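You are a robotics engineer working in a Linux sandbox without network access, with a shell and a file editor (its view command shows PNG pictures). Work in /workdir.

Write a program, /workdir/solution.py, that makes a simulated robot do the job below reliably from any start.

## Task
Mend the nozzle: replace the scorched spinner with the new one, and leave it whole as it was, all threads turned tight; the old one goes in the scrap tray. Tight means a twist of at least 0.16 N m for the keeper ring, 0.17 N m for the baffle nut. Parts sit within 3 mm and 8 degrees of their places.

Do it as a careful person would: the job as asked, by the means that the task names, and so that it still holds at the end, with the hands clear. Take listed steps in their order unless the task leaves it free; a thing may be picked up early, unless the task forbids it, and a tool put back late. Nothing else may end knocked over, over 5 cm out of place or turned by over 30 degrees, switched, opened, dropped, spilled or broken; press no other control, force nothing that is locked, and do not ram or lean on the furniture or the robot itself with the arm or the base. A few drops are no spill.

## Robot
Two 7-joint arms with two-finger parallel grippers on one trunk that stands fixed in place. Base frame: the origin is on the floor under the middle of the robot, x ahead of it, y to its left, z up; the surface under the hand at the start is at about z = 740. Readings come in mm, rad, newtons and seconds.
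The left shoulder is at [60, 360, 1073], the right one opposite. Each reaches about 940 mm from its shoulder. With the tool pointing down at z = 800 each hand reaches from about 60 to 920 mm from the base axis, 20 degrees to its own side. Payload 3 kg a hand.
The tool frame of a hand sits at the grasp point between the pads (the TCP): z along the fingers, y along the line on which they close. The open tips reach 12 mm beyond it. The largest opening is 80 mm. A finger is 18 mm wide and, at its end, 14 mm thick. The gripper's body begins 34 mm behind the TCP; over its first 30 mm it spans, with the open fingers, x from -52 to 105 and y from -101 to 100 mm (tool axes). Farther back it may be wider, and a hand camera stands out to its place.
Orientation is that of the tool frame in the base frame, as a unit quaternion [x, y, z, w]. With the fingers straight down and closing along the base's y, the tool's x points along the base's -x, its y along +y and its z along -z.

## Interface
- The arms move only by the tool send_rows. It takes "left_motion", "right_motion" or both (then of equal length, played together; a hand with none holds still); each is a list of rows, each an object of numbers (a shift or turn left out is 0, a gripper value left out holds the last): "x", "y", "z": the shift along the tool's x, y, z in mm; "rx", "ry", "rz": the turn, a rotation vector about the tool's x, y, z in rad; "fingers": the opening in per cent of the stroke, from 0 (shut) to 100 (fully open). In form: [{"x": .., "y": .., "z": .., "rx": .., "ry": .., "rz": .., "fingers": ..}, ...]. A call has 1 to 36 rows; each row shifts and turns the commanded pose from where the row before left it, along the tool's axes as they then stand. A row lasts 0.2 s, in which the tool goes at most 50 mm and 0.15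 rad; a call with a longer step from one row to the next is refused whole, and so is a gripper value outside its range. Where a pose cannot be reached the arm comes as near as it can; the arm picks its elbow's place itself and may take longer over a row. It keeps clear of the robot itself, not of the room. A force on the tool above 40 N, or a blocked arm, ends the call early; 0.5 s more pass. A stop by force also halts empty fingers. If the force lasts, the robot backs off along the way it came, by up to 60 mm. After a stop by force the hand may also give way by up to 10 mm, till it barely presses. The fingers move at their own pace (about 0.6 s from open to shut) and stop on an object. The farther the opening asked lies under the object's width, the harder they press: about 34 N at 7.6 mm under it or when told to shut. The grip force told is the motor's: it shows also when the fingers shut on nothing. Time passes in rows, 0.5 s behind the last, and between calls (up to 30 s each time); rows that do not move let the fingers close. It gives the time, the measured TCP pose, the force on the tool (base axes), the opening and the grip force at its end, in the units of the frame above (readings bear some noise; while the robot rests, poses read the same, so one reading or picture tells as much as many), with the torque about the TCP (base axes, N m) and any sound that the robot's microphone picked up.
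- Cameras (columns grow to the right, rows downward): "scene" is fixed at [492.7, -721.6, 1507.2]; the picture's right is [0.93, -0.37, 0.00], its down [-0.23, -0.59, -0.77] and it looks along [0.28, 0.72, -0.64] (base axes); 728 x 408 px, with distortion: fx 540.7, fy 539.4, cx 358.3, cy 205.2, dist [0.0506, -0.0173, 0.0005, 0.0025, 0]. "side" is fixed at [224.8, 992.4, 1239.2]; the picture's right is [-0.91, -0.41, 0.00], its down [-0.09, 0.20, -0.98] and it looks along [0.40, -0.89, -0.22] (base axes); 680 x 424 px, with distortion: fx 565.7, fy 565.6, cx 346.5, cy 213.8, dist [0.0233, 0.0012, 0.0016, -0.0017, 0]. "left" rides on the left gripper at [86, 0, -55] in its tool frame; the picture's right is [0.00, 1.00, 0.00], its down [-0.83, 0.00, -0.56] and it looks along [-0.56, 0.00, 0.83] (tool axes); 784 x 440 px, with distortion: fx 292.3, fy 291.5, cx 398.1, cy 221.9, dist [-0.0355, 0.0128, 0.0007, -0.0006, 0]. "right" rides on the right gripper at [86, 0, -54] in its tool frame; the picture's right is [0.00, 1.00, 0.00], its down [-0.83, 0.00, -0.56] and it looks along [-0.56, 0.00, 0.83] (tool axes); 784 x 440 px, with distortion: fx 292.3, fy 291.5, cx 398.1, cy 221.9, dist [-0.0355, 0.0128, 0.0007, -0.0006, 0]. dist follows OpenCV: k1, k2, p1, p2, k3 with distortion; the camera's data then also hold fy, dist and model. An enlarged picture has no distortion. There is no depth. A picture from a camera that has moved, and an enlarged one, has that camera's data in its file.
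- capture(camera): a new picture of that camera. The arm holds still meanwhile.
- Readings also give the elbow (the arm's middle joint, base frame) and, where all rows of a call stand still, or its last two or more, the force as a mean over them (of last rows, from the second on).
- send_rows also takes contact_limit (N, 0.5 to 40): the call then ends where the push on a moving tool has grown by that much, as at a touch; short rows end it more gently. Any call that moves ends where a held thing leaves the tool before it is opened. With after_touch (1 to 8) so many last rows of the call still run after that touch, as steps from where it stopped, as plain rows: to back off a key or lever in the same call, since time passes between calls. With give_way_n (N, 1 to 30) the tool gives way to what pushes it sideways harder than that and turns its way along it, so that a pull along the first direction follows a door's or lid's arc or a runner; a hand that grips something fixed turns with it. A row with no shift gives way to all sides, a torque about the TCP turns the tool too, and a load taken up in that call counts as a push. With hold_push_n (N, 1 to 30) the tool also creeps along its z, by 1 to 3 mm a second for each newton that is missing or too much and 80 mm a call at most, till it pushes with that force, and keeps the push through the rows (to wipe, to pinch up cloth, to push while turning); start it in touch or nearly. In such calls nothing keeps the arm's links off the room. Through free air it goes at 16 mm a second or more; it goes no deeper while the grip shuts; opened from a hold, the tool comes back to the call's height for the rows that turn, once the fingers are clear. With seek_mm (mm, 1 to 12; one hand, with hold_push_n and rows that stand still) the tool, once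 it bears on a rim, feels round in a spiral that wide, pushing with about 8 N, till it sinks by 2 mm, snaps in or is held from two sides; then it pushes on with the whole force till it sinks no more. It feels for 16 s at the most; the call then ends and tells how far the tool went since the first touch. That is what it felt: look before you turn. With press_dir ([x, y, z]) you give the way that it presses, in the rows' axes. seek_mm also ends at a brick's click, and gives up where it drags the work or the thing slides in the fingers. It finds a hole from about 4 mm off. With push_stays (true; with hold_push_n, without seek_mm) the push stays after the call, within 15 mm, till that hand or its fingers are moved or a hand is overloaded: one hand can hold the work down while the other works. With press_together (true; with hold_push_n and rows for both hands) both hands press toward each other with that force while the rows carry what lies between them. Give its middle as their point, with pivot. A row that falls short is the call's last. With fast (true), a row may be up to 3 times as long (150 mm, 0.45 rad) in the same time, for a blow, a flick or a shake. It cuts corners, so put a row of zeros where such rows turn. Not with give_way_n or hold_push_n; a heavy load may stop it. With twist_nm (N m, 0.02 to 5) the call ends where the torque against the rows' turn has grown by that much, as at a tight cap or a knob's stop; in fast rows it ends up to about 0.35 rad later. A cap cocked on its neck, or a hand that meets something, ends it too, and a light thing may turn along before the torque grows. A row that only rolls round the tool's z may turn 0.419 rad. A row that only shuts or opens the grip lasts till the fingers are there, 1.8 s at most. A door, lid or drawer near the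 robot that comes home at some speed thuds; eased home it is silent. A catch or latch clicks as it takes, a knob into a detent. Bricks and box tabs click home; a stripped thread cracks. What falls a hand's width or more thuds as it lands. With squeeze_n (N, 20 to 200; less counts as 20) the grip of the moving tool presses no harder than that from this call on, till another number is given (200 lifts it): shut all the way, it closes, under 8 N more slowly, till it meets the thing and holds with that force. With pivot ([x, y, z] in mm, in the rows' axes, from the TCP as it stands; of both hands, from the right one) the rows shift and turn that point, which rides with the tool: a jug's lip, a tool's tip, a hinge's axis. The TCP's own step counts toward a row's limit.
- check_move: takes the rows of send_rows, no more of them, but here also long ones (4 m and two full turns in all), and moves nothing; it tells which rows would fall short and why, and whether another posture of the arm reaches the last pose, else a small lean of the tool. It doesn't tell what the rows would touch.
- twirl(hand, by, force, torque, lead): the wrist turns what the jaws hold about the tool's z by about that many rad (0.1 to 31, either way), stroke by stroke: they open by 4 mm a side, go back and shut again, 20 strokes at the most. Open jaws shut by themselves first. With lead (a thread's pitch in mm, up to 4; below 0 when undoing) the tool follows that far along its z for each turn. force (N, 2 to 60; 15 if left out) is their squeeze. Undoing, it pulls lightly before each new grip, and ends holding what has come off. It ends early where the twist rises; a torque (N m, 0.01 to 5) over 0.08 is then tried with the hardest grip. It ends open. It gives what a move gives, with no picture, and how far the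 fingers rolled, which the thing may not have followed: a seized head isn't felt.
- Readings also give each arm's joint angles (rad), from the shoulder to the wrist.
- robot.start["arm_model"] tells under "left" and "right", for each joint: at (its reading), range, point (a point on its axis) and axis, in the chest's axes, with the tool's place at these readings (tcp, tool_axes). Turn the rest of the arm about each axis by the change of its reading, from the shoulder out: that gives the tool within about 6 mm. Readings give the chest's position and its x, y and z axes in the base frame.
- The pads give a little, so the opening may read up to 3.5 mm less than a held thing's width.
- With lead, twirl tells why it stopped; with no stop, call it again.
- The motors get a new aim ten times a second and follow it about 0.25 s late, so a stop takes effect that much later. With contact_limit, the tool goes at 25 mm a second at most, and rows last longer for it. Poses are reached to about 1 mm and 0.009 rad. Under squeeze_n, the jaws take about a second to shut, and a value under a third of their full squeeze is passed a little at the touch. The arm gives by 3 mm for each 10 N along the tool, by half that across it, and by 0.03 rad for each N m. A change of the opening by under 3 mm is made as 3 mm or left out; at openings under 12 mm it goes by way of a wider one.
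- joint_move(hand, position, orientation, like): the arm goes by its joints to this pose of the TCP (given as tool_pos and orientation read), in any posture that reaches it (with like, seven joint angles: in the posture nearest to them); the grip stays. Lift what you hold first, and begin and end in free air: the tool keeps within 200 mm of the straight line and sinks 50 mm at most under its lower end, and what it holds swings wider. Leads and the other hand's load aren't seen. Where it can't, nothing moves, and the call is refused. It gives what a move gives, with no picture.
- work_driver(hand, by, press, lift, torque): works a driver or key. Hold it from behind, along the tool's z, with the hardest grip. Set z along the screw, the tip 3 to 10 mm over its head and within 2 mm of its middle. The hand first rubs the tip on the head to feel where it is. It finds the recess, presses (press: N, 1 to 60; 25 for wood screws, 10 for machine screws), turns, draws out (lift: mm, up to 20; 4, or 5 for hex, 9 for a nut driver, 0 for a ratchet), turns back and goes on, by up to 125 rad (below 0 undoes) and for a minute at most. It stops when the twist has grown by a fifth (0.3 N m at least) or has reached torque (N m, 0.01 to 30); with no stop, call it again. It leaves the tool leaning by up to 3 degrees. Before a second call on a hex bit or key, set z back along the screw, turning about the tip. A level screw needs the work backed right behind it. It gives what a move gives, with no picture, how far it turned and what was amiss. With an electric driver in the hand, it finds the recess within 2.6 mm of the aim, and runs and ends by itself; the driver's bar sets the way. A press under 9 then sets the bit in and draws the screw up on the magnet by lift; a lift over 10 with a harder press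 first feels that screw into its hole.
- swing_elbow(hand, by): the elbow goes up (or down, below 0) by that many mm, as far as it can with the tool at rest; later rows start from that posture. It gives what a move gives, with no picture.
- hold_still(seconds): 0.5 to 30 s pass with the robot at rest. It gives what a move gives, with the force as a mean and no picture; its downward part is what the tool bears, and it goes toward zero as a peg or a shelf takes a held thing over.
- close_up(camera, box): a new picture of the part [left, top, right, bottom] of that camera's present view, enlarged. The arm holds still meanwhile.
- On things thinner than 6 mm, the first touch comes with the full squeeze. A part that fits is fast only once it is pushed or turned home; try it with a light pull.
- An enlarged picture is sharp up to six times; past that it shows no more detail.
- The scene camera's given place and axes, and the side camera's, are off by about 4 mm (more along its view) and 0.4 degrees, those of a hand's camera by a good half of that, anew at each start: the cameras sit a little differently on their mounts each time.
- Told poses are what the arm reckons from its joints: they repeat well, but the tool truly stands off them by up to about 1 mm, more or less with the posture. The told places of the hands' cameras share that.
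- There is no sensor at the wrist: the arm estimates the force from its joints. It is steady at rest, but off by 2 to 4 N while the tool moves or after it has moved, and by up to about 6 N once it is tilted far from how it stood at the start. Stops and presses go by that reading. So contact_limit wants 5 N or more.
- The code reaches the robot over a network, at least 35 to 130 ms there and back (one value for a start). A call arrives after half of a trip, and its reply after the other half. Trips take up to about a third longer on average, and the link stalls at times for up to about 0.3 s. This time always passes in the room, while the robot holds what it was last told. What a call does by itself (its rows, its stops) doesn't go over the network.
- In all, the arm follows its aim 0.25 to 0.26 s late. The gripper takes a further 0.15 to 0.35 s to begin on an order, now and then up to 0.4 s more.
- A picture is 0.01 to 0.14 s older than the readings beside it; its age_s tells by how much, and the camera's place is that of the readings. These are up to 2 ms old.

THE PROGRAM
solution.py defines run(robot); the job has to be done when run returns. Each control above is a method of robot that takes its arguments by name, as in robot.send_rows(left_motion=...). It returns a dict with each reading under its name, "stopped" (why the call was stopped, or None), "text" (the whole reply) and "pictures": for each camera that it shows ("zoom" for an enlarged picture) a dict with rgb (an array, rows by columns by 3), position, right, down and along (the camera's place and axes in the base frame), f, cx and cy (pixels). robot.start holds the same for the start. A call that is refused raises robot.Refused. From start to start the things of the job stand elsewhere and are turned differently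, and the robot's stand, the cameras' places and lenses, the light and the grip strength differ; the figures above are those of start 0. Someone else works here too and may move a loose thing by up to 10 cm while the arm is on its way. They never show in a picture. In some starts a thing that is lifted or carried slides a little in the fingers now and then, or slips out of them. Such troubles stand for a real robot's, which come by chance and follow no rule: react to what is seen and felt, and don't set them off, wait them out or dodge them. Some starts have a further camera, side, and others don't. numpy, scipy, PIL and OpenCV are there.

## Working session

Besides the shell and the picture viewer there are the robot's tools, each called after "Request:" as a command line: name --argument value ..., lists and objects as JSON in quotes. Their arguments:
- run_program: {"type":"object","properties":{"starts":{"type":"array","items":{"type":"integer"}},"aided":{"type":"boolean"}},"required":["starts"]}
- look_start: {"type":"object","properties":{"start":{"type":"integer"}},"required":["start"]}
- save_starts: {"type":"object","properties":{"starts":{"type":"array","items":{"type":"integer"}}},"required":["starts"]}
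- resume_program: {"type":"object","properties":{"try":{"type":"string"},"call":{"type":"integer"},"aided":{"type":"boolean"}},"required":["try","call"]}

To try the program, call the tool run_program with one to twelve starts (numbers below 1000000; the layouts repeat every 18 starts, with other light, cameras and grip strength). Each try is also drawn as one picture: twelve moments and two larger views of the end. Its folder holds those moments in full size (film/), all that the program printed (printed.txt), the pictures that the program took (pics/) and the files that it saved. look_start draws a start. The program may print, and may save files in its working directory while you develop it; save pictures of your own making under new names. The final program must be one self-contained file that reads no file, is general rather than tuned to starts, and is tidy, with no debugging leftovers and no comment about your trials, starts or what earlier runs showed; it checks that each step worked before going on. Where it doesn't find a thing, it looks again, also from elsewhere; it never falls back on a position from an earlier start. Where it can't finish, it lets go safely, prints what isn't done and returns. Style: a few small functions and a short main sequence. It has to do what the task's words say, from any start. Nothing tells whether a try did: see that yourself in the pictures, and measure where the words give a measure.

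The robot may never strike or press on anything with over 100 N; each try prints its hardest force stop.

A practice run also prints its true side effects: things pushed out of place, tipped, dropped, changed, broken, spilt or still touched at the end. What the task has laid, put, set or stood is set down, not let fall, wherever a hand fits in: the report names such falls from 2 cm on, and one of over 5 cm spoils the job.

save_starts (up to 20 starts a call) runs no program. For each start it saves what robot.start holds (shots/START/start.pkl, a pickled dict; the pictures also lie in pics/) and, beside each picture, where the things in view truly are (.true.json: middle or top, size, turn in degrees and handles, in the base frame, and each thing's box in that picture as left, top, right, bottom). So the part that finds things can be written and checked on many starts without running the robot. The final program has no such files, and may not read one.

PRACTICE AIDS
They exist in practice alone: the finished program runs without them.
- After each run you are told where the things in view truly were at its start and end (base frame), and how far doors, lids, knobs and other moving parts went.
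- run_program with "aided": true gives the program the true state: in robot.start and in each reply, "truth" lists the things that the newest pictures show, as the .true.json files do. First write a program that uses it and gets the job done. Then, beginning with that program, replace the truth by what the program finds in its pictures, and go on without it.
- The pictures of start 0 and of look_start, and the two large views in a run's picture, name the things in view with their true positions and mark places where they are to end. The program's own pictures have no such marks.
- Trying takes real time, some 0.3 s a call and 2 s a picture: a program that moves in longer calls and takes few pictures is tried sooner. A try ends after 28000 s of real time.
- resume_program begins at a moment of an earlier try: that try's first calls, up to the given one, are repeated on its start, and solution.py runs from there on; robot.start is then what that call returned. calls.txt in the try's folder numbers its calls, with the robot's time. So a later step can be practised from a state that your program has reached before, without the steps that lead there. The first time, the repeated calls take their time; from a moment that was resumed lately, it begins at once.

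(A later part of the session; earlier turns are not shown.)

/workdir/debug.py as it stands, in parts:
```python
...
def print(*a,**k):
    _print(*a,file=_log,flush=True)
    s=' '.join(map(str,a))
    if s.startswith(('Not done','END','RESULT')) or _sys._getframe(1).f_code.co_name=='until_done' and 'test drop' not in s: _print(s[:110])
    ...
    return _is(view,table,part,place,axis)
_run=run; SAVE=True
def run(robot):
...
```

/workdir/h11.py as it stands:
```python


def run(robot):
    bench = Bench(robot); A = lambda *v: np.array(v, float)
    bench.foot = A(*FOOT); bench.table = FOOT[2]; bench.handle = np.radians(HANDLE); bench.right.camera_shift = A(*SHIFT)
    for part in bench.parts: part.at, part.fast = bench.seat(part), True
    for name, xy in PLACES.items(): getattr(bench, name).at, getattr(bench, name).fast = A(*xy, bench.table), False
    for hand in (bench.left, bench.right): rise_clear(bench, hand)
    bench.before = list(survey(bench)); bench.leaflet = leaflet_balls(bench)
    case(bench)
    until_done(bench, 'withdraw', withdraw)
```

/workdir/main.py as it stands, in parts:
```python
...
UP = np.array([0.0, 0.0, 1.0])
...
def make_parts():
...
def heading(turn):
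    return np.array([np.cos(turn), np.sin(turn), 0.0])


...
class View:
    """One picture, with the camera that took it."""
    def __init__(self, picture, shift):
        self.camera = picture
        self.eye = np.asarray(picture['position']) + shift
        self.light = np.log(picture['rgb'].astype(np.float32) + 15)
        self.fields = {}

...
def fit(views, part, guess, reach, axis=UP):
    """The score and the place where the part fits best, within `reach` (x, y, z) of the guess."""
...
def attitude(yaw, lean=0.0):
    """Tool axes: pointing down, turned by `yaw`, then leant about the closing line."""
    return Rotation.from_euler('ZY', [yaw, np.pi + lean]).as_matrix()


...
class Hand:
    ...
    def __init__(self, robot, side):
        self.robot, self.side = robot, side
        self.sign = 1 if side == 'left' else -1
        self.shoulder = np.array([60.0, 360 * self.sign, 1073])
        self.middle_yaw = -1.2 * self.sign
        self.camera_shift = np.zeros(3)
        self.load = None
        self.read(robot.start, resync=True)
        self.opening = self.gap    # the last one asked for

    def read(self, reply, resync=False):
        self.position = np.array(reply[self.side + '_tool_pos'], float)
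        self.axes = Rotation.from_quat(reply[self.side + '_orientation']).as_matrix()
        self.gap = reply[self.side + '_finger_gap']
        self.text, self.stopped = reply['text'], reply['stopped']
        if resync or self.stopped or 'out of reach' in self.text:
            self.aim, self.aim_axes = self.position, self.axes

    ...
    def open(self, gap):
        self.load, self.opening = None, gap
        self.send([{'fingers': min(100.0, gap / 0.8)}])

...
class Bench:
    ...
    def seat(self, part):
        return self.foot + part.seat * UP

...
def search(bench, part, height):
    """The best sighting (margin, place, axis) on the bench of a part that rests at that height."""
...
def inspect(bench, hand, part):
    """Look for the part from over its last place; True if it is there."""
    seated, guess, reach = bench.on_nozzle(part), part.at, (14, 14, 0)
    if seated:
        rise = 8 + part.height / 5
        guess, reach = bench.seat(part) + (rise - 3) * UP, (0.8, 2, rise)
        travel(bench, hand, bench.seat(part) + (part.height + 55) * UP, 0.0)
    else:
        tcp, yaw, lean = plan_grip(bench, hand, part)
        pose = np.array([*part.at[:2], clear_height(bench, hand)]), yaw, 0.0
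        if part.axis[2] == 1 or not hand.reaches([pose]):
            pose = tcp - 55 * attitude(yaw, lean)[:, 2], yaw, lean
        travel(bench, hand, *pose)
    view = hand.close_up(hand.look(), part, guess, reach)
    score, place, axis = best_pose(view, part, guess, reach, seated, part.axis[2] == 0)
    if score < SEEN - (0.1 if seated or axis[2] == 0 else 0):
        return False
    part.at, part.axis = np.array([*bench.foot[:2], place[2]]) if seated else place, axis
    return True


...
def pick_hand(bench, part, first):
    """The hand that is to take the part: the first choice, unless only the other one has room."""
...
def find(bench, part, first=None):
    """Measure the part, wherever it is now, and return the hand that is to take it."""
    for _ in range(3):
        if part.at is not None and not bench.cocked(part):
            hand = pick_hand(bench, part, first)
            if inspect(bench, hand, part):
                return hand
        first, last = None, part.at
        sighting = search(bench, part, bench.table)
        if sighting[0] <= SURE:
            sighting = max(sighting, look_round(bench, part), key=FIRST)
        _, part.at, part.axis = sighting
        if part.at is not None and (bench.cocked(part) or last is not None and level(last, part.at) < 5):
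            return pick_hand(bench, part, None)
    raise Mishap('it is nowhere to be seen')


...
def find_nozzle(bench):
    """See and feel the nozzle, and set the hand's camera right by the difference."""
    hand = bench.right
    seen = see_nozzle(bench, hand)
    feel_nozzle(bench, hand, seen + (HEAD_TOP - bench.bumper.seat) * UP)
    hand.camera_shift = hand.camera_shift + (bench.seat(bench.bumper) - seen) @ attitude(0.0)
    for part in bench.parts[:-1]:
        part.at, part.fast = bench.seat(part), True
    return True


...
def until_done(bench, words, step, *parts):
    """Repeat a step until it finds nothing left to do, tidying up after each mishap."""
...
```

```bash
cd /workdir && grep -v -E "^    #|check:" runs/047_start305/log.txt | cut -c1-170 | head -120; grep -E "plan|FIT|scrap" runs/049_start306/log.txt runs/048_start303/log.txt -h | cut -c1-150
```

```text
scrap scorched spinner #12
 choose scorched spinner #13
  plan (array([802. , 213. , 776.2]), np.float64(-2.5500000000000007), 0.0)
 choose scorched spinner #14
  plan (array([802. , 213. , 776.2]), np.float64(-2.5500000000000007), 0.0)
  FIT1 inspect scorched spinner [802.15 220.85 744.7 ] score 0.19 d_guess [0.15 7.85 0.  ] err [  0.15   7.85 -15.3 ] tilt 90 yaw -56.0
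      alt [0.83 0.56 0.  ] [807.25 215.75 744.7 ] score 0.46 err [5.25 2.75 0.2 ]
      alt [0.8 0.6 0. ] [808.   214.95 744.7 ] score 0.49 err [6.   1.95 0.2 ]
 grasp scorched spinner #19
 choose scorched spinner #19
  plan (array([808.  , 214.95, 776.2 ]), np.float64(-2.5500000000000007), 0.0)
 lift scorched spinner #24
 park #25
 choose scorched spinner #25
  plan (array([648.01, 173.  , 765.06]), np.float64(-1.9500000000000013), 0.95)
scrap scorched spinner #33
 choose scorched spinner #33
  plan (array([646.69, 170.  , 755.2 ]), np.float64(-0.30000000000000226), 0.0)
 choose scorched spinner #34
  plan (array([646.69, 170.  , 755.2 ]), np.float64(-0.30000000000000226), 0.0)
  FIT2 inspect scorched spinner [655.69 181.05 740.7 ] score 0.40 d_guess [ 9.   11.05  0.  ] err [5.69 2.05 0.7 ] tilt 180 yaw 9.0
      alt [-0. -0. -1.] [654.09 180.4  740.7 ] score 0.48 err [4.09 1.4  0.7 ]
 search scorched spinner #40
  FIT3 search scorched spinner [654.  182.4 740.7] score 0.90 d_guess [2.  0.4 0. ] err [4.  3.4 0.7] tilt 180 yaw 9.0
      alt [-0. -0. -1.] [651.4 177.4 740.7] score 0.99 err [ 1.4 -1.6  0.7]
  COLOUR scorched spinner [-0.07 -0.44 -0.76] brown 1.14
  FIT4 search scorched spinner [794.15 216.   740.7 ] score 0.21 d_guess [-13.85   2.     0.  ] err [144.15  37.     0.7 ] tilt 180 yaw 9.0
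  COLOUR scorched spinner [ 0.69  0.36 -0.85] brown 1.18
  FIT5 search scorched spinner [653.75 182.45 740.7 ] score 0.90 d_guess [3.75 4.45 0.  ] err [3.75 3.45 0.7 ] tilt 180 yaw 9.0
      alt [-0. -0. -1.] [651.15 177.55 740.7 ] score 0.99 err [ 1.15 -1.45  0.7 ]
      alt [-0.71 -0.71  0.  ] [645.75 167.6  740.7 ] score 0.40 err [ -4.25 -11.4   16.2 ]
      alt [0.26 0.97 0.  ] [647.6  174.25 740.7 ] score 0.41 err [-2.4  -4.75 16.2 ]
      alt [-0.74 -0.67  0.  ] [645.5  167.65 740.7 ] score 0.43 err [ -4.5  -11.35  16.2 ]
      alt [0.36 0.93 0.  ] [649.25 175.75 740.7 ] score 0.43 err [-0.75 -3.25 16.2 ]
      alt [-0.36 -0.93  0.  ] [648.55 173.15 740.7 ] score 0.42 err [-1.45 -5.85 16.2 ]
      alt [-0.59 -0.81  0.  ] [648.9  173.05 740.7 ] score 0.43 err [-1.1  -5.95 16.2 ]
      alt [0.54 0.84 0.  ] [650.65 175.5  740.7 ] score 0.46 err [ 0.65 -3.5  16.2 ]
      alt [-0.41 -0.91  0.  ] [648.05 172.4  740.7 ] score 0.48 err [-1.95 -6.6  16.2 ]
      alt [0.5  0.87 0.  ] [650.25 175.5  740.7 ] score 0.50 err [ 0.25 -3.5  16.2 ]
      alt [0.41 0.91 0.  ] [649.85 176.1  740.7 ] score 0.48 err [-0.15 -2.9  16.2 ]
      alt [0.45 0.89 0.  ] [650.15 175.9  740.7 ] score 0.53 err [ 0.15 -3.1  16.2 ]
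      alt [-0.54 -0.84  0.  ] [647.55 170.65 740.7 ] score 0.48 err [-2.45 -8.35 16.2 ]
      alt [-0.45 -0.89  0.  ] [648.3 172.2 740.7] score 0.52 err [-1.7 -6.8 16.2]
      alt [-0.5  -0.87  0.  ] [648.35 172.15 740.7 ] score 0.54 err [-1.65 -6.85 16.2 ]
  COLOUR scorched spinner [-0.07 -0.44 -0.76] brown 1.13
  FIT6 search scorched spinner [850.85 262.5  740.7 ] score 0.21 d_guess [10.85 12.5   0.  ] err [200.85  83.5    0.7 ] tilt 180 yaw 9.0
  COLOUR scorched spinner [ 0.43  0.08 -0.97] brown 1.33
 choose scorched spinner #48
  plan (array([648.02, 176.04, 757.42]), np.float64(0.4499999999999986), -0.45)
 choose scorched spinner #49
  plan (array([648.02, 176.04, 757.42]), np.float64(0.4499999999999986), -0.45)
  FIT7 inspect scorched spinner [652.75 179.8  740.7 ] score 0.76 d_guess [1.6  2.25 0.  ] err [2.75 0.8  0.7 ] tilt 180 yaw 9.0
      alt [-0. -0. -1.] [651.15 178.8  740.7 ] score 1.00 err [ 1.15 -0.2   0.7 ]
 grasp scorched spinner #54
 choose scorched spinner #54
  plan (array([650.21, 177.92, 756.25]), np.float64(0.7499999999999984), -0.2)
 lift scorched spinner #60
 park #61
 choose scorched spinner #61
  plan (array([488.05, -73.34, 756.3 ]), np.float64(0.5999999999999985), -0.2)
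scrap scorched spinner #69
 choose scorched spinner #71
  plan (array([489.35, -72.76, 755.2 ]), np.float64(-0.750000000000002), 0.0)
 choose scorched spinner #72
  plan (array([489.35, -72.76, 755.2 ]), np.float64(-0.750000000000002), 0.0)
  FIT8 inspect scorched spinner [493.5  -75.26 740.7 ] score 0.43 d_guess [ 4.15 -2.5   0.  ] err [ 4.5  -2.26  0.7 ] tilt 180 yaw 1.0
      alt [-0. -0. -1.] [492.2  -74.51 740.7 ] score 0.45 err [ 3.2  -1.51  0.7 ]
 search scorched spinner #77
  FIT9 search scorched spinner [490.85 -73.4  740.7 ] score 0.81 d_guess [0.85 0.6  0.  ] err [ 1.85 -0.4   0.7 ] tilt 180 yaw 1.0
      alt [-0. -0. -1.] [491.   -74.15 740.7 ] score 1.00 err [ 2.   -1.15  0.7 ]
  COLOUR scorched spinner [-0.1  -0.47 -0.78] brown 1.15
  FIT10 search scorched spinner [794.75 225.4  740.7 ] score 0.18 d_guess [-13.25  11.4    0.  ] err [305.75 298.4    0.7 ] tilt 180 yaw 1.0
  COLOUR scorched spinner [ 0.68  0.34 -0.89] brown 1.23
  FIT11 search scorched spinner [849.85 264.   740.7 ] score 0.22 d_guess [13.85 12.    0.  ] err [360.85 337.     0.7 ] tilt 180 yaw 1.0
  COLOUR scorched spinner [ 0.46  0.1  -0.95] brown 1.30
  FIT12 search scorched spinner [490.85 -73.25 740.7 ] score 0.82 d_guess [ 0.85 -1.25  0.  ] err [ 1.85 -0.25  0.7 ] tilt 180 yaw 1.0
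      alt [-0. -0. -1.] [491.  -74.  740.7] score 1.01 err [ 2.  -1.   0.7]
  COLOUR scorched spinner [-0.1  -0.47 -0.77] brown 1.14
 choose scorched spinner #86
  plan (array([488.13, -75.96, 757.42]), np.float64(0.5999999999999985), -0.45)
 grasp scorched spinner #87
 choose scorched spinner #87
  plan (array([491. , -74. , 755.2]), np.float64(0.5999999999999985), 0.0)
 lift scorched spinner #93
 park #94
 choose scorched spinner #94
  plan (array([489.78, -72.15, 755.1 ]), np.float64(0.5999999999999985), 0.0)
scrap scorched spinner #99
 choose scorched spinner #101
  plan (array([490.42, -71.85, 755.2 ]), np.float64(-0.750000000000002), 0.0)
 choose scorched spinner #102
  plan (array([490.42, -71.85, 755.2 ]), np.float64(-0.750000000000002), 0.0)
  FIT13 inspect scorched spinner [494.02 -74.85 740.7 ] score 0.44 d_guess [ 3.6 -3.   0. ] err [ 5.02 -1.85  0.7 ] tilt 180 yaw 1.0
      alt [-0. -0. -1.] [492.32 -74.35 740.7 ] score 0.46 err [ 3.32 -1.35  0.7 ]
 search scorched spinner #107
  FIT14 search scorched spinner [491.15 -73.4  740.7 ] score 0.80 d_guess [1.15 0.6  0.  ] err [ 2.15 -0.4   0.7 ] tilt 180 yaw 1.0
      alt [-0. -0. -1.] [491.25 -74.   740.7 ] score 1.01 err [ 2.25 -1.    0.7 ]
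  COLOUR scorched spinner [-0.1  -0.47 -0.77] brown 1.14
  FIT15 search scorched spinner [811.8 203.6 740.7] score 0.17 d_guess [  3.8 -10.4   0. ] err [322.8 276.6   0.7] tilt 180 yaw 1.0
  COLOUR scorched spinner [ 0.69  0.37 -0.9 ] brown 1.22
  FIT16 search scorched spinner [850.   263.15 740.7 ] score 0.20 d_guess [14.   11.15  0.  ] err [361.   336.15   0.7 ] tilt 180 yaw 1.0
  COLOUR scorched spinner [ 0.46  0.1  -0.94] brown 1.30
  FIT17 search scorched spinner [491.15 -73.4  740.7 ] score 0.82 d_guess [ 1.15 -1.4   0.  ] err [ 2.15 -0.4   0.7 ] tilt 180 yaw 1.0
      alt [-0. -0. -1.] [491.15 -74.   740.7 ] score 1.02 err [ 2.15 -1.    0.7 ]
  COLOUR scorched spinner [-0.1  -0.47 -0.76] brown 1.13
 choose scorched spinner #116
  plan (array([488.28, -75.96, 757.42]), np.float64(0.5999999999999985), -0.45)
 grasp scorched spinner #117
 choose scorched spinner #117
  plan (array([491.15, -74.  , 755.2 ]), np.float64(0.5999999999999985), 0.0)
 lift scorched spinner #123
 park #124
 choose scorched spinner #124
  plan (array([490.1 , -71.93, 755.  ]), np.float64(0.5999999999999985), 0.0)
scrap scorched spinner #129
 choose scorched spinner #131
  plan (array([490.6 , -72.37, 755.2 ]), np.float64(-0.750000000000002), 0.0)
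 choose scorched spinner #132
  plan (array([490.6 , -72.37, 755.2 ]), np.float64(-0.750000000000002), 0.0)
  FIT18 inspect scorched spinner [495.6  -74.37 740.7 ] score 0.45 d_guess [ 5. -2.  0.] err [ 5.6  -1.37  0.7 ] tilt 180 yaw 1.0
scrap scorched spinner #11
  FIT1 inspect scorched spinner [ 760.5 -189.6  880. ] score 0.57 d_guess [ 0.4  0.  -8.4] err [0.5 0.4 0. ] tilt 0 yaw -20.0
  plan (array([829.09, -34.4 , 766.14]), np.float64(-1.1102230246251565e-15), -0.35)
scrap scorched spinner #28
  plan (array([828.08, -33.98, 758.57]), np.float64(0.2999999999999987), -0.2)
  plan (array([828.08, -33.98, 758.57]), np.float64(0.2999999999999987), -0.2)
  FIT2 inspect scorched spinner [834.16 -28.   744.2 ] score 0.87 d_guess [4.85 5.6  0.  ] err [0.16 0.   0.2 ] tilt 0 yaw -8.0
  plan (array([ 328.75, -404.72,  780.95]), np.float64(-0.15000000000000102), 0.35)
  plan (array([ 328.75, -404.72,  780.95]), np.float64(-0.15000000000000102), 0.35)
  FIT1 inspect rubber bumper [ 322.25 -406.4   740.8 ] score 0.90 d_guess [-1.75 -2.4   0.  ] err [0.25 0.6  0.8 ] tilt 0 yaw -11.0
  plan (array([ 327.  , -407.12,  780.95]), np.float64(-0.15000000000000102), 0.35)
  plan (array([540.29, -43.07, 781.  ]), np.float64(0.5999999999999985), 0.35)
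  plan (array([524.89, -24.3 , 795.8 ]), np.float64(0.5999999999999985), 0.0)
  plan (array([524.89, -24.3 , 795.8 ]), np.float64(0.5999999999999985), 0.0)
  FIT2 inspect rubber bumper [539.56 -44.93 740.8 ] score 0.86 d_guess [0.55 0.   0.  ] err [0.56 0.07 0.8 ] tilt 0 yaw 31.0
  plan (array([525.44, -24.3 , 795.8 ]), np.float64(0.5999999999999985), 0.0)
  FIT3 inspect rubber bumper [ 659.65 -190.4   859.15] score 0.74 d_guess [ -0.55  -0.6  -13.45] err [-0.35 -0.4   2.15] tilt 0 yaw -3.0
  FIT4 inspect rubber bumper [ 659.4  -190.05  857.65] score 0.72 d_guess [ -0.8   -0.25 -14.95] err [-0.6  -0.05  1.65] tilt 0 yaw -3.0
```

```bash
cd /workdir && cat > lz.py <<'E'
import glob,json,numpy as np,sys
from PIL import Image
from main import *
old=make_parts()[4]
def load(f):
    j=json.load(open(f)); j['rgb']=np.array(Image.open(f[:-4]+'png').convert('RGB'))
    for k in ('position','right','down','along'): j[k]=np.array(j[k])
    return j
for d in sorted(glob.glob('runs/03[59]_*')+glob.glob('runs/041_*'))+['runs/047_start305']:
    out=[]
    for f in sorted(glob.glob(d+'/pics/*_left.json'))[1:]:
        n=int(f.split('/')[-1][:3]); z=f.replace('%03d_left'%n,'%03d_zoom'%(n+1))
        try: p=load(z)
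        except OSError: continue
        v=View(p,0); h,w=p['rgb'].shape[:2]
        ray=p['along']+(w/2-p['cx'])/p['f']*p['right']+(h/2-p['cy'])/p['f']*p['down']
        tray=np.median(p['rgb'][...,0].astype(float)-p['rgb'][...,2])>40
        H=744.5 if tray else 740.5
        g=v.eye+ray*(H+8-v.eye[2])/ray[2]; g[2]=H
        a=[fit([v],old,g,(16,16,0),ax)[0] for ax in (UP,-UP)]
        b=[fit([v],old,g,(16,16,8),ax) for ax in (UP,-UP)]
        out.append('%s fixed %.2f/%.2f free %.2f/%.2f dz %+.1f/%+.1f'%('T' if tray else 'B',*a,b[0][0],b[1][0],b[0][1][2]-H,b[1][1][2]-H))
        if len(out)>=3: break
    if out: print(d[5:],' | '.join(out))
E
head -c 600 runs/041_start305/pics/202_zoom.json; echo; python3 lz.py
```

```text
{"position": [431.7, -8.5, 864.5], "right": [0.681, 0.7323, 0.0032], "down": [0.6048, -0.5649, 0.5613], "along": [0.4129, -0.3804, -0.8276], "f": 553.0, "cx": 398.4, "cy": 213.1, "age_s": 0.114}
035_start200 B fixed 0.78/0.43 free 1.01/0.64 dz +2.3/-3.9 | T fixed 0.73/0.44 free 1.02/0.75 dz +2.5/-3.4
035_start201 B fixed 0.99/0.41 free 1.01/0.67 dz +0.2/-6.1 | T fixed 1.00/0.37 free 1.02/0.69 dz +0.5/-5.5
035_start206 B fixed 0.68/0.59 free 1.03/0.68 dz +4.0/-2.0 | T fixed 0.64/0.62 free 1.04/0.69 dz +4.3/-1.1
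035_start207 B fixed 0.94/0.36 free 0.96/0.60 dz +1.0/-5.6 | T fixed 0.84/0.27 free 0.88/0.52 dz +0.8/-4.8
035_start209 B fixed 0.79/0.47 free 1.00/0.71 dz +2.6/-3.5 | T fixed 0.69/0.41 free 0.97/0.62 dz +2.5/-3.3
035_start210 B fixed 0.67/0.67 free 1.06/0.72 dz +4.3/-1.3 | T fixed 0.65/0.60 free 1.04/0.67 dz +3.9/-1.1
035_start211 B fixed 0.69/0.39 free 0.96/0.60 dz +2.3/-3.7 | T fixed 0.75/0.42 free 1.01/0.61 dz +2.5/-3.3
039_start212 B fixed 0.68/0.30 free 1.00/0.55 dz -3.5/-8.0 | T fixed 0.60/0.25 free 0.96/0.58 dz -3.1/-8.0
039_start215 B fixed 0.98/0.35 free 1.02/0.61 dz -1.0/-6.6 | T fixed 0.87/0.32 free 0.95/0.68 dz -1.2/-6.5
039_start218 B fixed 0.96/0.39 free 0.97/0.62 dz +0.3/-6.1 | T fixed 0.96/0.34 free 0.96/0.64 dz +0.1/-5.8
039_start219 B fixed 0.97/0.34 free 0.98/0.57 dz +0.5/-6.1 | T fixed 0.99/0.32 free 0.99/0.59 dz +0.1/-6.0
041_start300 B fixed 0.96/0.36 free 0.99/0.65 dz +0.9/-4.8 | B fixed 0.97/0.36 free 0.99/0.60 dz +0.8/-5.5 | T fixed 0.94/0.34 free 0.96/0.60 dz +0.8/-5.4
041_start301 B fixed 0.89/0.36 free 0.89/0.67 dz +0.4/-6.4 | T fixed 0.90/0.35 free 0.90/0.66 dz +0.5/-6.4
041_start302 B fixed 0.87/0.35 free 0.92/0.57 dz +1.3/-6.0 | T fixed 0.78/0.33 free 0.86/0.53 dz +1.2/-4.3
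041_start305 B fixed 0.58/0.68 free 1.02/0.69 dz +5.5/-0.6 | T fixed 0.21/0.23 free 0.24/0.21 dz -4.1/-1.5
041_start308 B fixed 0.78/0.36 free 0.97/0.70 dz -2.3/-8.0 | T fixed 0.75/0.33 free 0.97/0.73 dz -2.5/-8.0
041_start309 B fixed 0.59/0.69 free 0.94/0.70 dz +5.9/-0.8 | T fixed 0.73/0.80 free 0.90/0.82 dz +6.7/-1.1
047_start305 T fixed 0.18/0.21 free 0.21/0.24 dz -7.1/+3.6 | B fixed 0.39/0.48 free 0.58/0.67 dz +7.9/+4.1 | B fixed 0.43/0.45 free 0.60/0.96 dz +8.0/+5.7
```

```bash
cd /workdir && python3 - <<'E'
s=open('main.py').read()
def rep(a,b):
    global s
    assert s.count(a)==1,a
    s=s.replace(a,b)
rep('''        self.camera_shift = np.zeros(3)
''','''        self.camera_shift = np.zeros(3)
        self.camera_doubt = 8    # how far off the camera's height may be
''')
rep('''part.at, (14, 14, 0)
''','''part.at, (14, 14, hand.camera_doubt)
''')
rep('''    part.at, part.axis = np.array([*bench.foot[:2], place[2]]) if seated else place, axis
''','''    part.at = np.array([*bench.foot[:2], place[2]] if seated else [*place[:2], guess[2]])
    part.axis = axis
''')
rep('''        first, last = None, part.at
        sighting = search(bench, part, bench.table)
''','''        last, sighting = part.at, search(bench, part, bench.table)
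''')
rep("return pick_hand(bench, part, None)","return pick_hand(bench, part, first)")
rep('''    hand.camera_shift = hand.camera_shift + (bench.seat(bench.bumper) - seen) @ attitude(0.0)
''','''    hand.camera_shift, hand.camera_doubt = (bench.seat(bench.bumper) - seen) @ attitude(0.0), 0
''')
open('main.py','w').write(s)
E
diff final_035.py main.py; grep -n "camera_shift" main.py
cat main.py h11.py debug.py > solution.py && sed -i 's/^_run=run; SAVE=True/_run=run; SAVE=False/; s/bench.right.camera_shift = A(\*SHIFT)/bench.right.camera_shift = A(*SHIFT); bench.right.camera_doubt = 0/' solution.py && cat >> solution.py <<'E'
FOOT=(760.1,-40,740.7); HANDLE=250; SHIFT=(-1.9,2.85,1.55)
PLACES=dict(new=(697,81),disc=(572,-12),keeper=(581,84),nut=(581,-107),bumper=(707,-181),old=(802,213))
def case(bench):
    bench.old.at[2]+=4; bench.old.axis=heading(np.radians(34))
    print('RESULT', until_done(bench,'scrap',scrap,bench.old))
E
```

```text
317a318
>         self.camera_doubt = 8    # how far off the camera's height may be
537,540c538,541
<         stretch = level(path - 190 * axes[:, 2], hand.shoulder).max()
<         if room > least_room and stretch < 805:
<             facing = bearing(tcp - hand.shoulder)
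<             cost += 10 * abs(lean) + 3 * (lean != 0) + 2 * abs(yaw - facing) + abs(stretch - 600) / 50
---
>         stretch = level(path - 190 * axes[:, 2], hand.shoulder)
>         if room > least_room and stretch.max() < 805:
>             strain = abs(stretch.max() - 600) / 50 + 4 * max(0, 320 - stretch.min(), stretch.max() - 780)
>             cost += strain + 10 * abs(lean) + 3 * (lean != 0) + 2 * abs(yaw - bearing(tcp - hand.shoulder))
680c681
<     seated, guess, reach = bench.on_nozzle(part), part.at, (14, 14, 0)
---
>     seated, guess, reach = bench.on_nozzle(part), part.at, (14, 14, hand.camera_doubt)
695c696,697
<     part.at, part.axis = np.array([*bench.foot[:2], place[2]]) if seated else place, axis
---
>     part.at = np.array([*bench.foot[:2], place[2]] if seated else [*place[:2], guess[2]])
>     part.axis = axis
723,724c725
<         first, last = None, part.at
<         sighting = search(bench, part, bench.table)
---
>         last, sighting = part.at, search(bench, part, bench.table)
729c730
<             return pick_hand(bench, part, None)
---
>             return pick_hand(bench, part, first)
935c936
<     hand.camera_shift = hand.camera_shift + (bench.seat(bench.bumper) - seen) @ attitude(0.0)
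---
>     hand.camera_shift, hand.camera_doubt = (bench.seat(bench.bumper) - seen) @ attitude(0.0), 0
962c963
<     """Done once the part is seen in the tray. It changes hands by way of the bench."""
---
>     """Done once the part is seen flat in the tray. It is righted, and changes hands, on the bench."""
968,969c969,972
<     if level(part.at, bench.tray[0]) < 50:
<         return True
---
>     if abs(part.axis[2]) == 1:
>         part.axis = UP    # either face may lie up in the tray
>         if level(part.at, bench.tray[0]) < 50:
>             return True
972c975
<     if hand is not bringer:
---
>     if hand is not bringer or hand.load.axis[2] > -0.9:
1014c1017
<     for _ in range(16):
---
>     for _ in range(24):
1019c1022
<             if mishaps >= 6:
---
>             if mishaps >= 9:
317:        self.camera_shift = np.zeros(3)
403:        return View(picture, self.axes @ self.camera_shift)
414:        return View(picture, self.axes @ self.camera_shift)
936:    hand.camera_shift, hand.camera_doubt = (bench.seat(bench.bumper) - seen) @ attitude(0.0), 0
```

Request:
resume_program --try "041_start305" --call 200 --aided true

```text
start 305: the program ran to its end; ended at 701 s after 65 calls; force stops 0; side effects: none; picture: runs/050_start305/film.png
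truly, at the start (base frame, mm): spinner middle [697.0, 81.0, 748.0], turned -50.0 degrees; baffle disc middle [760.0, -40.0, 909.0], turned -20.0 degrees; keeper ring middle [760.0, -40.0, 897.0], turned -20.0 degrees; baffle nut middle [760.0, -40.0, 919.0], turned -20.0 degrees; rubber bumper middle [760.0, -40.0, 883.0], turned -20.0 degrees; scrap top [804.0, 217.0, 744.0], turned -56.0 degrees
truly, at the end (base frame, mm): spinner middle [697.0, 81.0, 748.0], turned -50.0 degrees; baffle disc middle [572.0, -12.0, 744.0], turned 15.0 degrees; keeper ring middle [581.0, 84.0, 748.0], turned -156.0 degrees; baffle nut middle [581.0, -107.0, 746.0], turned -170.0 degrees; rubber bumper middle [707.0, -181.0, 767.0], turned 6.0 degrees; scorched spinner middle [813.0, 218.0, 752.0], turned 17.0 degrees; scrap top [806.0, 218.0, 744.0], turned -56.0 degrees
RESULT True
END sim 701 s, real 54 s, cpu 7
```

```bash
cd /workdir && d=$(ls -d runs/*_start305 | tail -1); echo $d; grep -v -E "^    #|check:" $d/log.txt | cut -c1-170 | awk '/alt \[/{n++; if(n>4) next} !/alt \[/{n=0} {print}' | head -80
```

```text
runs/050_start305
scrap scorched spinner #12
 choose scorched spinner #13
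  plan (array([802. , 213. , 776.2]), np.float64(-2.5500000000000007), 0.0)
 choose scorched spinner #14
  plan (array([802. , 213. , 776.2]), np.float64(-2.5500000000000007), 0.0)
  FIT1 inspect scorched spinner [791.55 201.15 746.3 ] score 0.29 d_guess [-10.45 -11.85   1.6 ] err [-10.45 -11.85 -13.7 ] tilt 90 yaw -56.0
      alt [0.83 0.56 0.  ] [810.3  217.25 752.2 ] score 0.43 err [8.3  4.25 7.7 ]
      alt [0.8 0.6 0. ] [809.9 217.1 752.2] score 0.46 err [7.9 4.1 7.7]
 grasp scorched spinner #19
 choose scorched spinner #19
  plan (array([809.9, 217.1, 776.2]), np.float64(-2.5500000000000007), 0.0)
 lift scorched spinner #25
 park #26
 choose scorched spinner #26
  plan (array([648.33, 173.73, 764.67]), np.float64(-2.1000000000000014), 0.95)
scrap scorched spinner #34
 choose scorched spinner #34
  plan (array([646.27, 169.87, 755.2 ]), np.float64(-0.30000000000000226), 0.0)
 choose scorched spinner #35
  plan (array([646.27, 169.87, 755.2 ]), np.float64(-0.30000000000000226), 0.0)
  FIT2 inspect scorched spinner [650.52 175.52 748.7 ] score 0.62 d_guess [4.25 5.65 8.  ] err [1.52 1.52 8.7 ] tilt 180 yaw 0.0
      alt [-0. -0. -1.] [647.72 175.72 746.25] score 0.97 err [-1.28  1.72  6.25]
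 grasp scorched spinner #41
 choose scorched spinner #41
  plan (array([647.72, 175.72, 755.2 ]), np.float64(-0.30000000000000226), 0.0)
 lift scorched spinner #46
 choose scorched spinner #50
  plan (array([811.89, 219.11, 759.6 ]), np.float64(-2.4424906541753444e-15), 0.0)
scrap scorched spinner #57
 choose scorched spinner #57
  plan (array([812.64, 217.9 , 759.2 ]), np.float64(-2.4424906541753444e-15), 0.0)
 choose scorched spinner #58
  plan (array([812.64, 217.9 , 759.2 ]), np.float64(-2.4424906541753444e-15), 0.0)
  FIT3 inspect scorched spinner [814.09 220.25 752.7 ] score 0.62 d_guess [1.45 2.35 8.  ] err [1.09 2.25 8.7 ] tilt 180 yaw 17.0
      alt [-0. -0. -1.] [811.24 220.5  750.5 ] score 0.87 err [-1.76  2.5   6.5 ]
RESULT True
 empty_hands #62
END sim 701 s, real 54 s, cpu 7
```

```bash
cd /workdir && cp main.py solution.py && cp main.py final_051.py && python3 -m pyflakes solution.py 2>/dev/null; python3 -c "import solution" && wc -l solution.py
```

```text
1044 solution.py
```

Request:
run_program --starts '[400,401,402,403,404,405,406,407,408,409,410,411]' --aided false

```text
start 400: the program ran to its end; ended at 1043 s after 334 calls; force stops 0; side effects: none; picture: runs/051_start400/film.png
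truly, at the start (base frame, mm): spinner middle [712.0, -22.0, 748.0], turned -114.0 degrees; baffle disc middle [660.0, -140.0, 909.0], turned -20.0 degrees; keeper ring middle [660.0, -140.0, 897.0], turned -20.0 degrees; baffle nut middle [660.0, -140.0, 919.0], turned -20.0 degrees; rubber bumper middle [660.0, -140.0, 883.0], turned -20.0 degrees; scrap top [721.0, 114.0, 744.0], turned -103.0 degrees
truly, at the end (base frame, mm): spinner middle [659.0, -140.0, 888.0], turned 161.0 degrees; baffle disc middle [660.0, -140.0, 909.0], turned -20.0 degrees; keeper ring middle [660.0, -140.0, 897.0], turned 144.0 degrees; baffle nut middle [660.0, -140.0, 919.0], turned 145.0 degrees; rubber bumper middle [660.0, -140.0, 883.0], turned -16.0 degrees; scorched spinner middle [723.0, 117.0, 752.0], turned 7.0 degrees; scrap top [721.0, 114.0, 744.0], turned -103.0 degrees

start 401: the program ran to its end; ended at 1143 s after 337 calls; force stops 0; side effects: none; picture: runs/051_start401/film.png
truly, at the start (base frame, mm): spinner middle [743.0, -38.0, 748.0], turned -11.0 degrees; baffle disc middle [710.0, -140.0, 909.0], turned -20.0 degrees; keeper ring middle [710.0, -140.0, 897.0], turned -20.0 degrees; baffle nut middle [710.0, -140.0, 919.0], turned -20.0 degrees; rubber bumper middle [710.0, -140.0, 883.0], turned -20.0 degrees; scrap top [575.0, 9.0, 744.0], turned 135.0 degrees; scrap tray middle [575.0, 9.0, 755.0], turned 135.0 degrees
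truly, at the end (base frame, mm): spinner middle [710.0, -140.0, 888.0], turned -114.0 degrees; baffle disc middle [710.0, -140.0, 909.0], turned -20.0 degrees; keeper ring middle [710.0, -140.0, 897.0], turned 159.0 degrees; baffle nut middle [710.0, -140.0, 919.0], turned 143.0 degrees; rubber bumper middle [710.0, -140.0, 883.0], turned -29.0 degrees; scorched spinner middle [579.0, 11.0, 752.0], turned 58.0 degrees; scrap top [575.0, 9.0, 744.0], turned 135.0 degrees

start 402: the program ran to its end; ended at 1010 s after 328 calls; force stops 0; side effects: none; picture: runs/051_start402/film.png
truly, at the start (base frame, mm): spinner middle [547.0, 13.0, 748.0], turned 163.0 degrees; baffle disc middle [760.0, -90.0, 909.0], turned -20.0 degrees; keeper ring middle [760.0, -90.0, 897.0], turned -20.0 degrees; baffle nut middle [760.0, -90.0, 919.0], turned -20.0 degrees; rubber bumper middle [760.0, -90.0, 883.0], turned -20.0 degrees; scrap top [746.0, 65.0, 744.0], turned -100.0 degrees
truly, at the end (base frame, mm): spinner middle [760.0, -91.0, 888.0], turned 130.0 degrees; baffle disc middle [761.0, -90.0, 909.0], turned -19.0 degrees; keeper ring middle [760.0, -90.0, 897.0], turned 162.0 degrees; baffle nut middle [760.0, -90.0, 919.0], turned 140.0 degrees; rubber bumper middle [760.0, -90.0, 883.0], turned -7.0 degrees; scorched spinner middle [750.0, 69.0, 752.0], turned 14.0 degrees; scrap top [746.0, 65.0, 744.0], turned -100.0 degrees

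start 403: the program ran to its end; ended at 1262 s after 364 calls; force stops 0; side effects: none; picture: runs/051_start403/film.png
truly, at the start (base frame, mm): spinner middle [694.0, -162.0, 748.0], turned 35.0 degrees; baffle disc middle [760.0, -90.0, 909.0], turned -20.0 degrees; keeper ring middle [760.0, -90.0, 897.0], turned -20.0 degrees; baffle nut middle [760.0, -90.0, 919.0], turned -20.0 degrees; rubber bumper middle [760.0, -90.0, 883.0], turned -20.0 degrees; scrap top [596.0, 116.0, 744.0], turned 18.0 degrees; scrap tray middle [596.0, 116.0, 755.0], turned 18.0 degrees
truly, at the end (base frame, mm): spinner middle [760.0, -90.0, 888.0], turned 53.0 degrees; baffle disc middle [759.0, -90.0, 909.0], turned -21.0 degrees; keeper ring middle [760.0, -90.0, 897.0], turned 85.0 degrees; baffle nut middle [760.0, -90.0, 919.0], turned 143.0 degrees; rubber bumper middle [760.0, -90.0, 883.0], turned -12.0 degrees; scorched spinner middle [601.0, 121.0, 752.0], turned 58.0 degrees; scrap top [596.0, 116.0, 744.0], turned 18.0 degrees

start 404: the program ran to its end; ended at 1052 s after 333 calls; force stops 0; side effects: none; picture: runs/051_start404/film.png
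truly, at the start (base frame, mm): spinner middle [473.0, 128.0, 748.0], turned 109.0 degrees; baffle disc middle [660.0, 10.0, 909.0], turned -20.0 degrees; keeper ring middle [660.0, 10.0, 897.0], turned -20.0 degrees; baffle nut middle [660.0, 10.0, 919.0], turned -20.0 degrees; rubber bumper middle [660.0, 10.0, 883.0], turned -20.0 degrees; scrap top [717.0, 167.0, 744.0], turned -170.0 degrees
truly, at the end (base frame, mm): spinner middle [661.0, 11.0, 888.0], turned 59.0 degrees; baffle disc middle [660.0, 10.0, 909.0], turned -19.0 degrees; keeper ring middle [660.0, 10.0, 897.0], turned 160.0 degrees; baffle nut middle [660.0, 10.0, 919.0], turned 144.0 degrees; rubber bumper middle [660.0, 10.0, 883.0], turned -47.0 degrees; scorched spinner middle [722.0, 163.0, 752.0], turned -46.0 degrees; scrap top [717.0, 167.0, 744.0], turned -170.0 degrees

start 405: the program ran to its end; ended at 1121 s after 336 calls; force stops 0; side effects: none; picture: runs/051_start405/film.png
truly, at the start (base frame, mm): spinner middle [567.0, -103.0, 748.0], turned 20.0 degrees; baffle disc middle [660.0, -190.0, 909.0], turned -20.0 degrees; keeper ring middle [660.0, -190.0, 897.0], turned -20.0 degrees; baffle nut middle [660.0, -190.0, 919.0], turned -20.0 degrees; rubber bumper middle [660.0, -190.0, 883.0], turned -20.0 degrees; scrap top [814.0, 48.0, 744.0], turned -63.0 degrees
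truly, at the end (base frame, mm): spinner middle [660.0, -190.0, 888.0], turned 11.0 degrees; baffle disc middle [660.0, -189.0, 909.0], turned -20.0 degrees; keeper ring middle [660.0, -190.0, 897.0], turned 146.0 degrees; baffle nut middle [660.0, -190.0, 919.0], turned 142.0 degrees; rubber bumper middle [660.0, -190.0, 883.0], turned -43.0 degrees; scorched spinner middle [821.0, 45.0, 752.0], turned 40.0 degrees; scrap top [815.0, 48.0, 744.0], turned -63.0 degrees

start 406: the program ran to its end; ended at 1016 s after 312 calls; force stops 0; side effects: none; picture: runs/051_start406/film.png
truly, at the start (base frame, mm): spinner middle [548.0, -133.0, 748.0], turned -115.0 degrees; baffle disc middle [660.0, -140.0, 909.0], turned -20.0 degrees; keeper ring middle [660.0, -140.0, 897.0], turned -20.0 degrees; baffle nut middle [660.0, -140.0, 919.0], turned -20.0 degrees; rubber bumper middle [660.0, -140.0, 883.0], turned -20.0 degrees; scrap top [707.0, 92.0, 744.0], turned -107.0 degrees
truly, at the end (base frame, mm): spinner middle [660.0, -140.0, 888.0], turned -124.0 degrees; baffle disc middle [661.0, -140.0, 909.0], turned -20.0 degrees; keeper ring middle [660.0, -140.0, 897.0], turned 161.0 degrees; baffle nut middle [660.0, -140.0, 919.0], turned 144.0 degrees; rubber bumper middle [660.0, -140.0, 883.0], turned -19.0 degrees; scorched spinner middle [709.0, 96.0, 752.0], turned 169.0 degrees; scrap top [707.0, 92.0, 744.0], turned -107.0 degrees

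start 407: the program ran to its end; ended at 1132 s after 368 calls; force stops 0; side effects: none; picture: runs/051_start407/film.png
truly, at the start (base frame, mm): spinner middle [774.0, -218.0, 748.0], turned -48.0 degrees; baffle disc middle [760.0, -90.0, 909.0], turned -20.0 degrees; keeper ring middle [760.0, -90.0, 897.0], turned -20.0 degrees; baffle nut middle [760.0, -90.0, 919.0], turned -20.0 degrees; rubber bumper middle [760.0, -90.0, 883.0], turned -20.0 degrees; scrap top [752.0, 150.0, 744.0], turned -57.0 degrees
truly, at the end (base frame, mm): spinner middle [760.0, -89.0, 888.0], turned -134.0 degrees; baffle disc middle [760.0, -89.0, 909.0], turned -11.0 degrees; keeper ring middle [760.0, -90.0, 897.0], turned 146.0 degrees; baffle nut middle [760.0, -90.0, 919.0], turned 146.0 degrees; rubber bumper middle [760.0, -90.0, 883.0], turned -28.0 degrees; scorched spinner middle [761.0, 146.0, 752.0], turned 56.0 degrees; scrap top [752.0, 150.0, 744.0], turned -57.0 degrees
put on the baffle disc: it slipped out of the fingers

start 408: the program ran to its end; ended at 1047 s after 332 calls; force stops 0; side effects: none; picture: runs/051_start408/film.png
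truly, at the start (base frame, mm): spinner middle [517.0, 83.0, 748.0], turned 5.0 degrees; baffle disc middle [660.0, -40.0, 909.0], turned -20.0 degrees; keeper ring middle [660.0, -40.0, 897.0], turned -20.0 degrees; baffle nut middle [660.0, -40.0, 919.0], turned -20.0 degrees; rubber bumper middle [660.0, -40.0, 883.0], turned -20.0 degrees; scorched spinner middle [660.0, -40.0, 888.0], turned -20.0 degrees; scrap top [728.0, 221.0, 744.0], turned -76.0 degrees; leaflet middle [930.0, -133.0, 873.0], turned -74.0 degrees
truly, at the end (base frame, mm): spinner middle [660.0, -40.0, 888.0], turned -38.0 degrees; baffle disc middle [660.0, -40.0, 909.0], turned -20.0 degrees; keeper ring middle [660.0, -40.0, 897.0], turned 161.0 degrees; baffle nut middle [660.0, -40.0, 919.0], turned 144.0 degrees; rubber bumper middle [660.0, -40.0, 883.0], turned -32.0 degrees; scorched spinner middle [732.0, 220.0, 752.0], turned 43.0 degrees; scrap top [728.0, 221.0, 744.0], turned -76.0 degrees

start 409: the program ran to its end; ended at 1056 s after 331 calls; force stops 0; side effects: none; picture: runs/051_start409/film.png
truly, at the start (base frame, mm): spinner middle [571.0, 131.0, 748.0], turned 45.0 degrees; baffle disc middle [660.0, -90.0, 909.0], turned -20.0 degrees; keeper ring middle [660.0, -90.0, 897.0], turned -20.0 degrees; baffle nut middle [660.0, -90.0, 919.0], turned -20.0 degrees; rubber bumper middle [660.0, -90.0, 883.0], turned -20.0 degrees; scrap top [718.0, 156.0, 744.0], turned -110.0 degrees
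truly, at the end (base frame, mm): spinner middle [660.0, -90.0, 888.0], turned 2.0 degrees; baffle disc middle [660.0, -90.0, 909.0], turned -20.0 degrees; keeper ring middle [660.0, -90.0, 897.0], turned 165.0 degrees; baffle nut middle [660.0, -90.0, 919.0], turned 143.0 degrees; rubber bumper middle [660.0, -90.0, 883.0], turned -24.0 degrees; scorched spinner middle [721.0, 157.0, 752.0], turned 6.0 degrees; scrap top [718.0, 156.0, 744.0], turned -110.0 degrees

start 410: the program ran to its end; ended at 1124 s after 360 calls; force stops 0; side effects: none; picture: runs/051_start410/film.png
truly, at the start (base frame, mm): spinner middle [626.0, 7.0, 748.0], turned -69.0 degrees; baffle disc middle [710.0, -90.0, 909.0], turned -20.0 degrees; keeper ring middle [710.0, -90.0, 897.0], turned -20.0 degrees; baffle nut middle [710.0, -90.0, 919.0], turned -20.0 degrees; rubber bumper middle [710.0, -90.0, 883.0], turned -20.0 degrees; scorched spinner middle [710.0, -90.0, 888.0], turned -20.0 degrees; scrap top [762.0, 191.0, 744.0], turned -58.0 degrees; scrap tray middle [762.0, 191.0, 755.0], turned -58.0 degrees
truly, at the end (base frame, mm): spinner middle [710.0, -90.0, 888.0], turned -69.0 degrees; baffle disc middle [710.0, -90.0, 909.0], turned -11.0 degrees; keeper ring middle [710.0, -90.0, 897.0], turned 163.0 degrees; baffle nut middle [710.0, -90.0, 919.0], turned 143.0 degrees; rubber bumper middle [710.0, -90.0, 883.0], turned -14.0 degrees; scorched spinner middle [768.0, 194.0, 752.0], turned 50.0 degrees; scrap top [762.0, 191.0, 744.0], turned -58.0 degrees

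start 411: the program ran to its end; ended at 1062 s after 310 calls; force stops 0; side effects: none; picture: runs/051_start411/film.png
truly, at the start (base frame, mm): spinner middle [451.0, -130.0, 748.0], turned 122.0 degrees; baffle disc middle [660.0, -190.0, 909.0], turned -20.0 degrees; keeper ring middle [660.0, -190.0, 897.0], turned -20.0 degrees; baffle nut middle [660.0, -190.0, 919.0], turned -20.0 degrees; rubber bumper middle [660.0, -190.0, 883.0], turned -20.0 degrees; scrap top [739.0, 68.0, 744.0], turned -70.0 degrees
truly, at the end (base frame, mm): spinner middle [660.0, -190.0, 888.0], turned 88.0 degrees; baffle disc middle [660.0, -189.0, 909.0], turned -21.0 degrees; keeper ring middle [660.0, -190.0, 897.0], turned 160.0 degrees; baffle nut middle [660.0, -190.0, 919.0], turned 140.0 degrees; rubber bumper middle [660.0, -190.0, 883.0], turned -31.0 degrees; scorched spinner middle [741.0, 70.0, 752.0], turned 32.0 degrees; scrap top [740.0, 68.0, 744.0], turned -70.0 degrees
```

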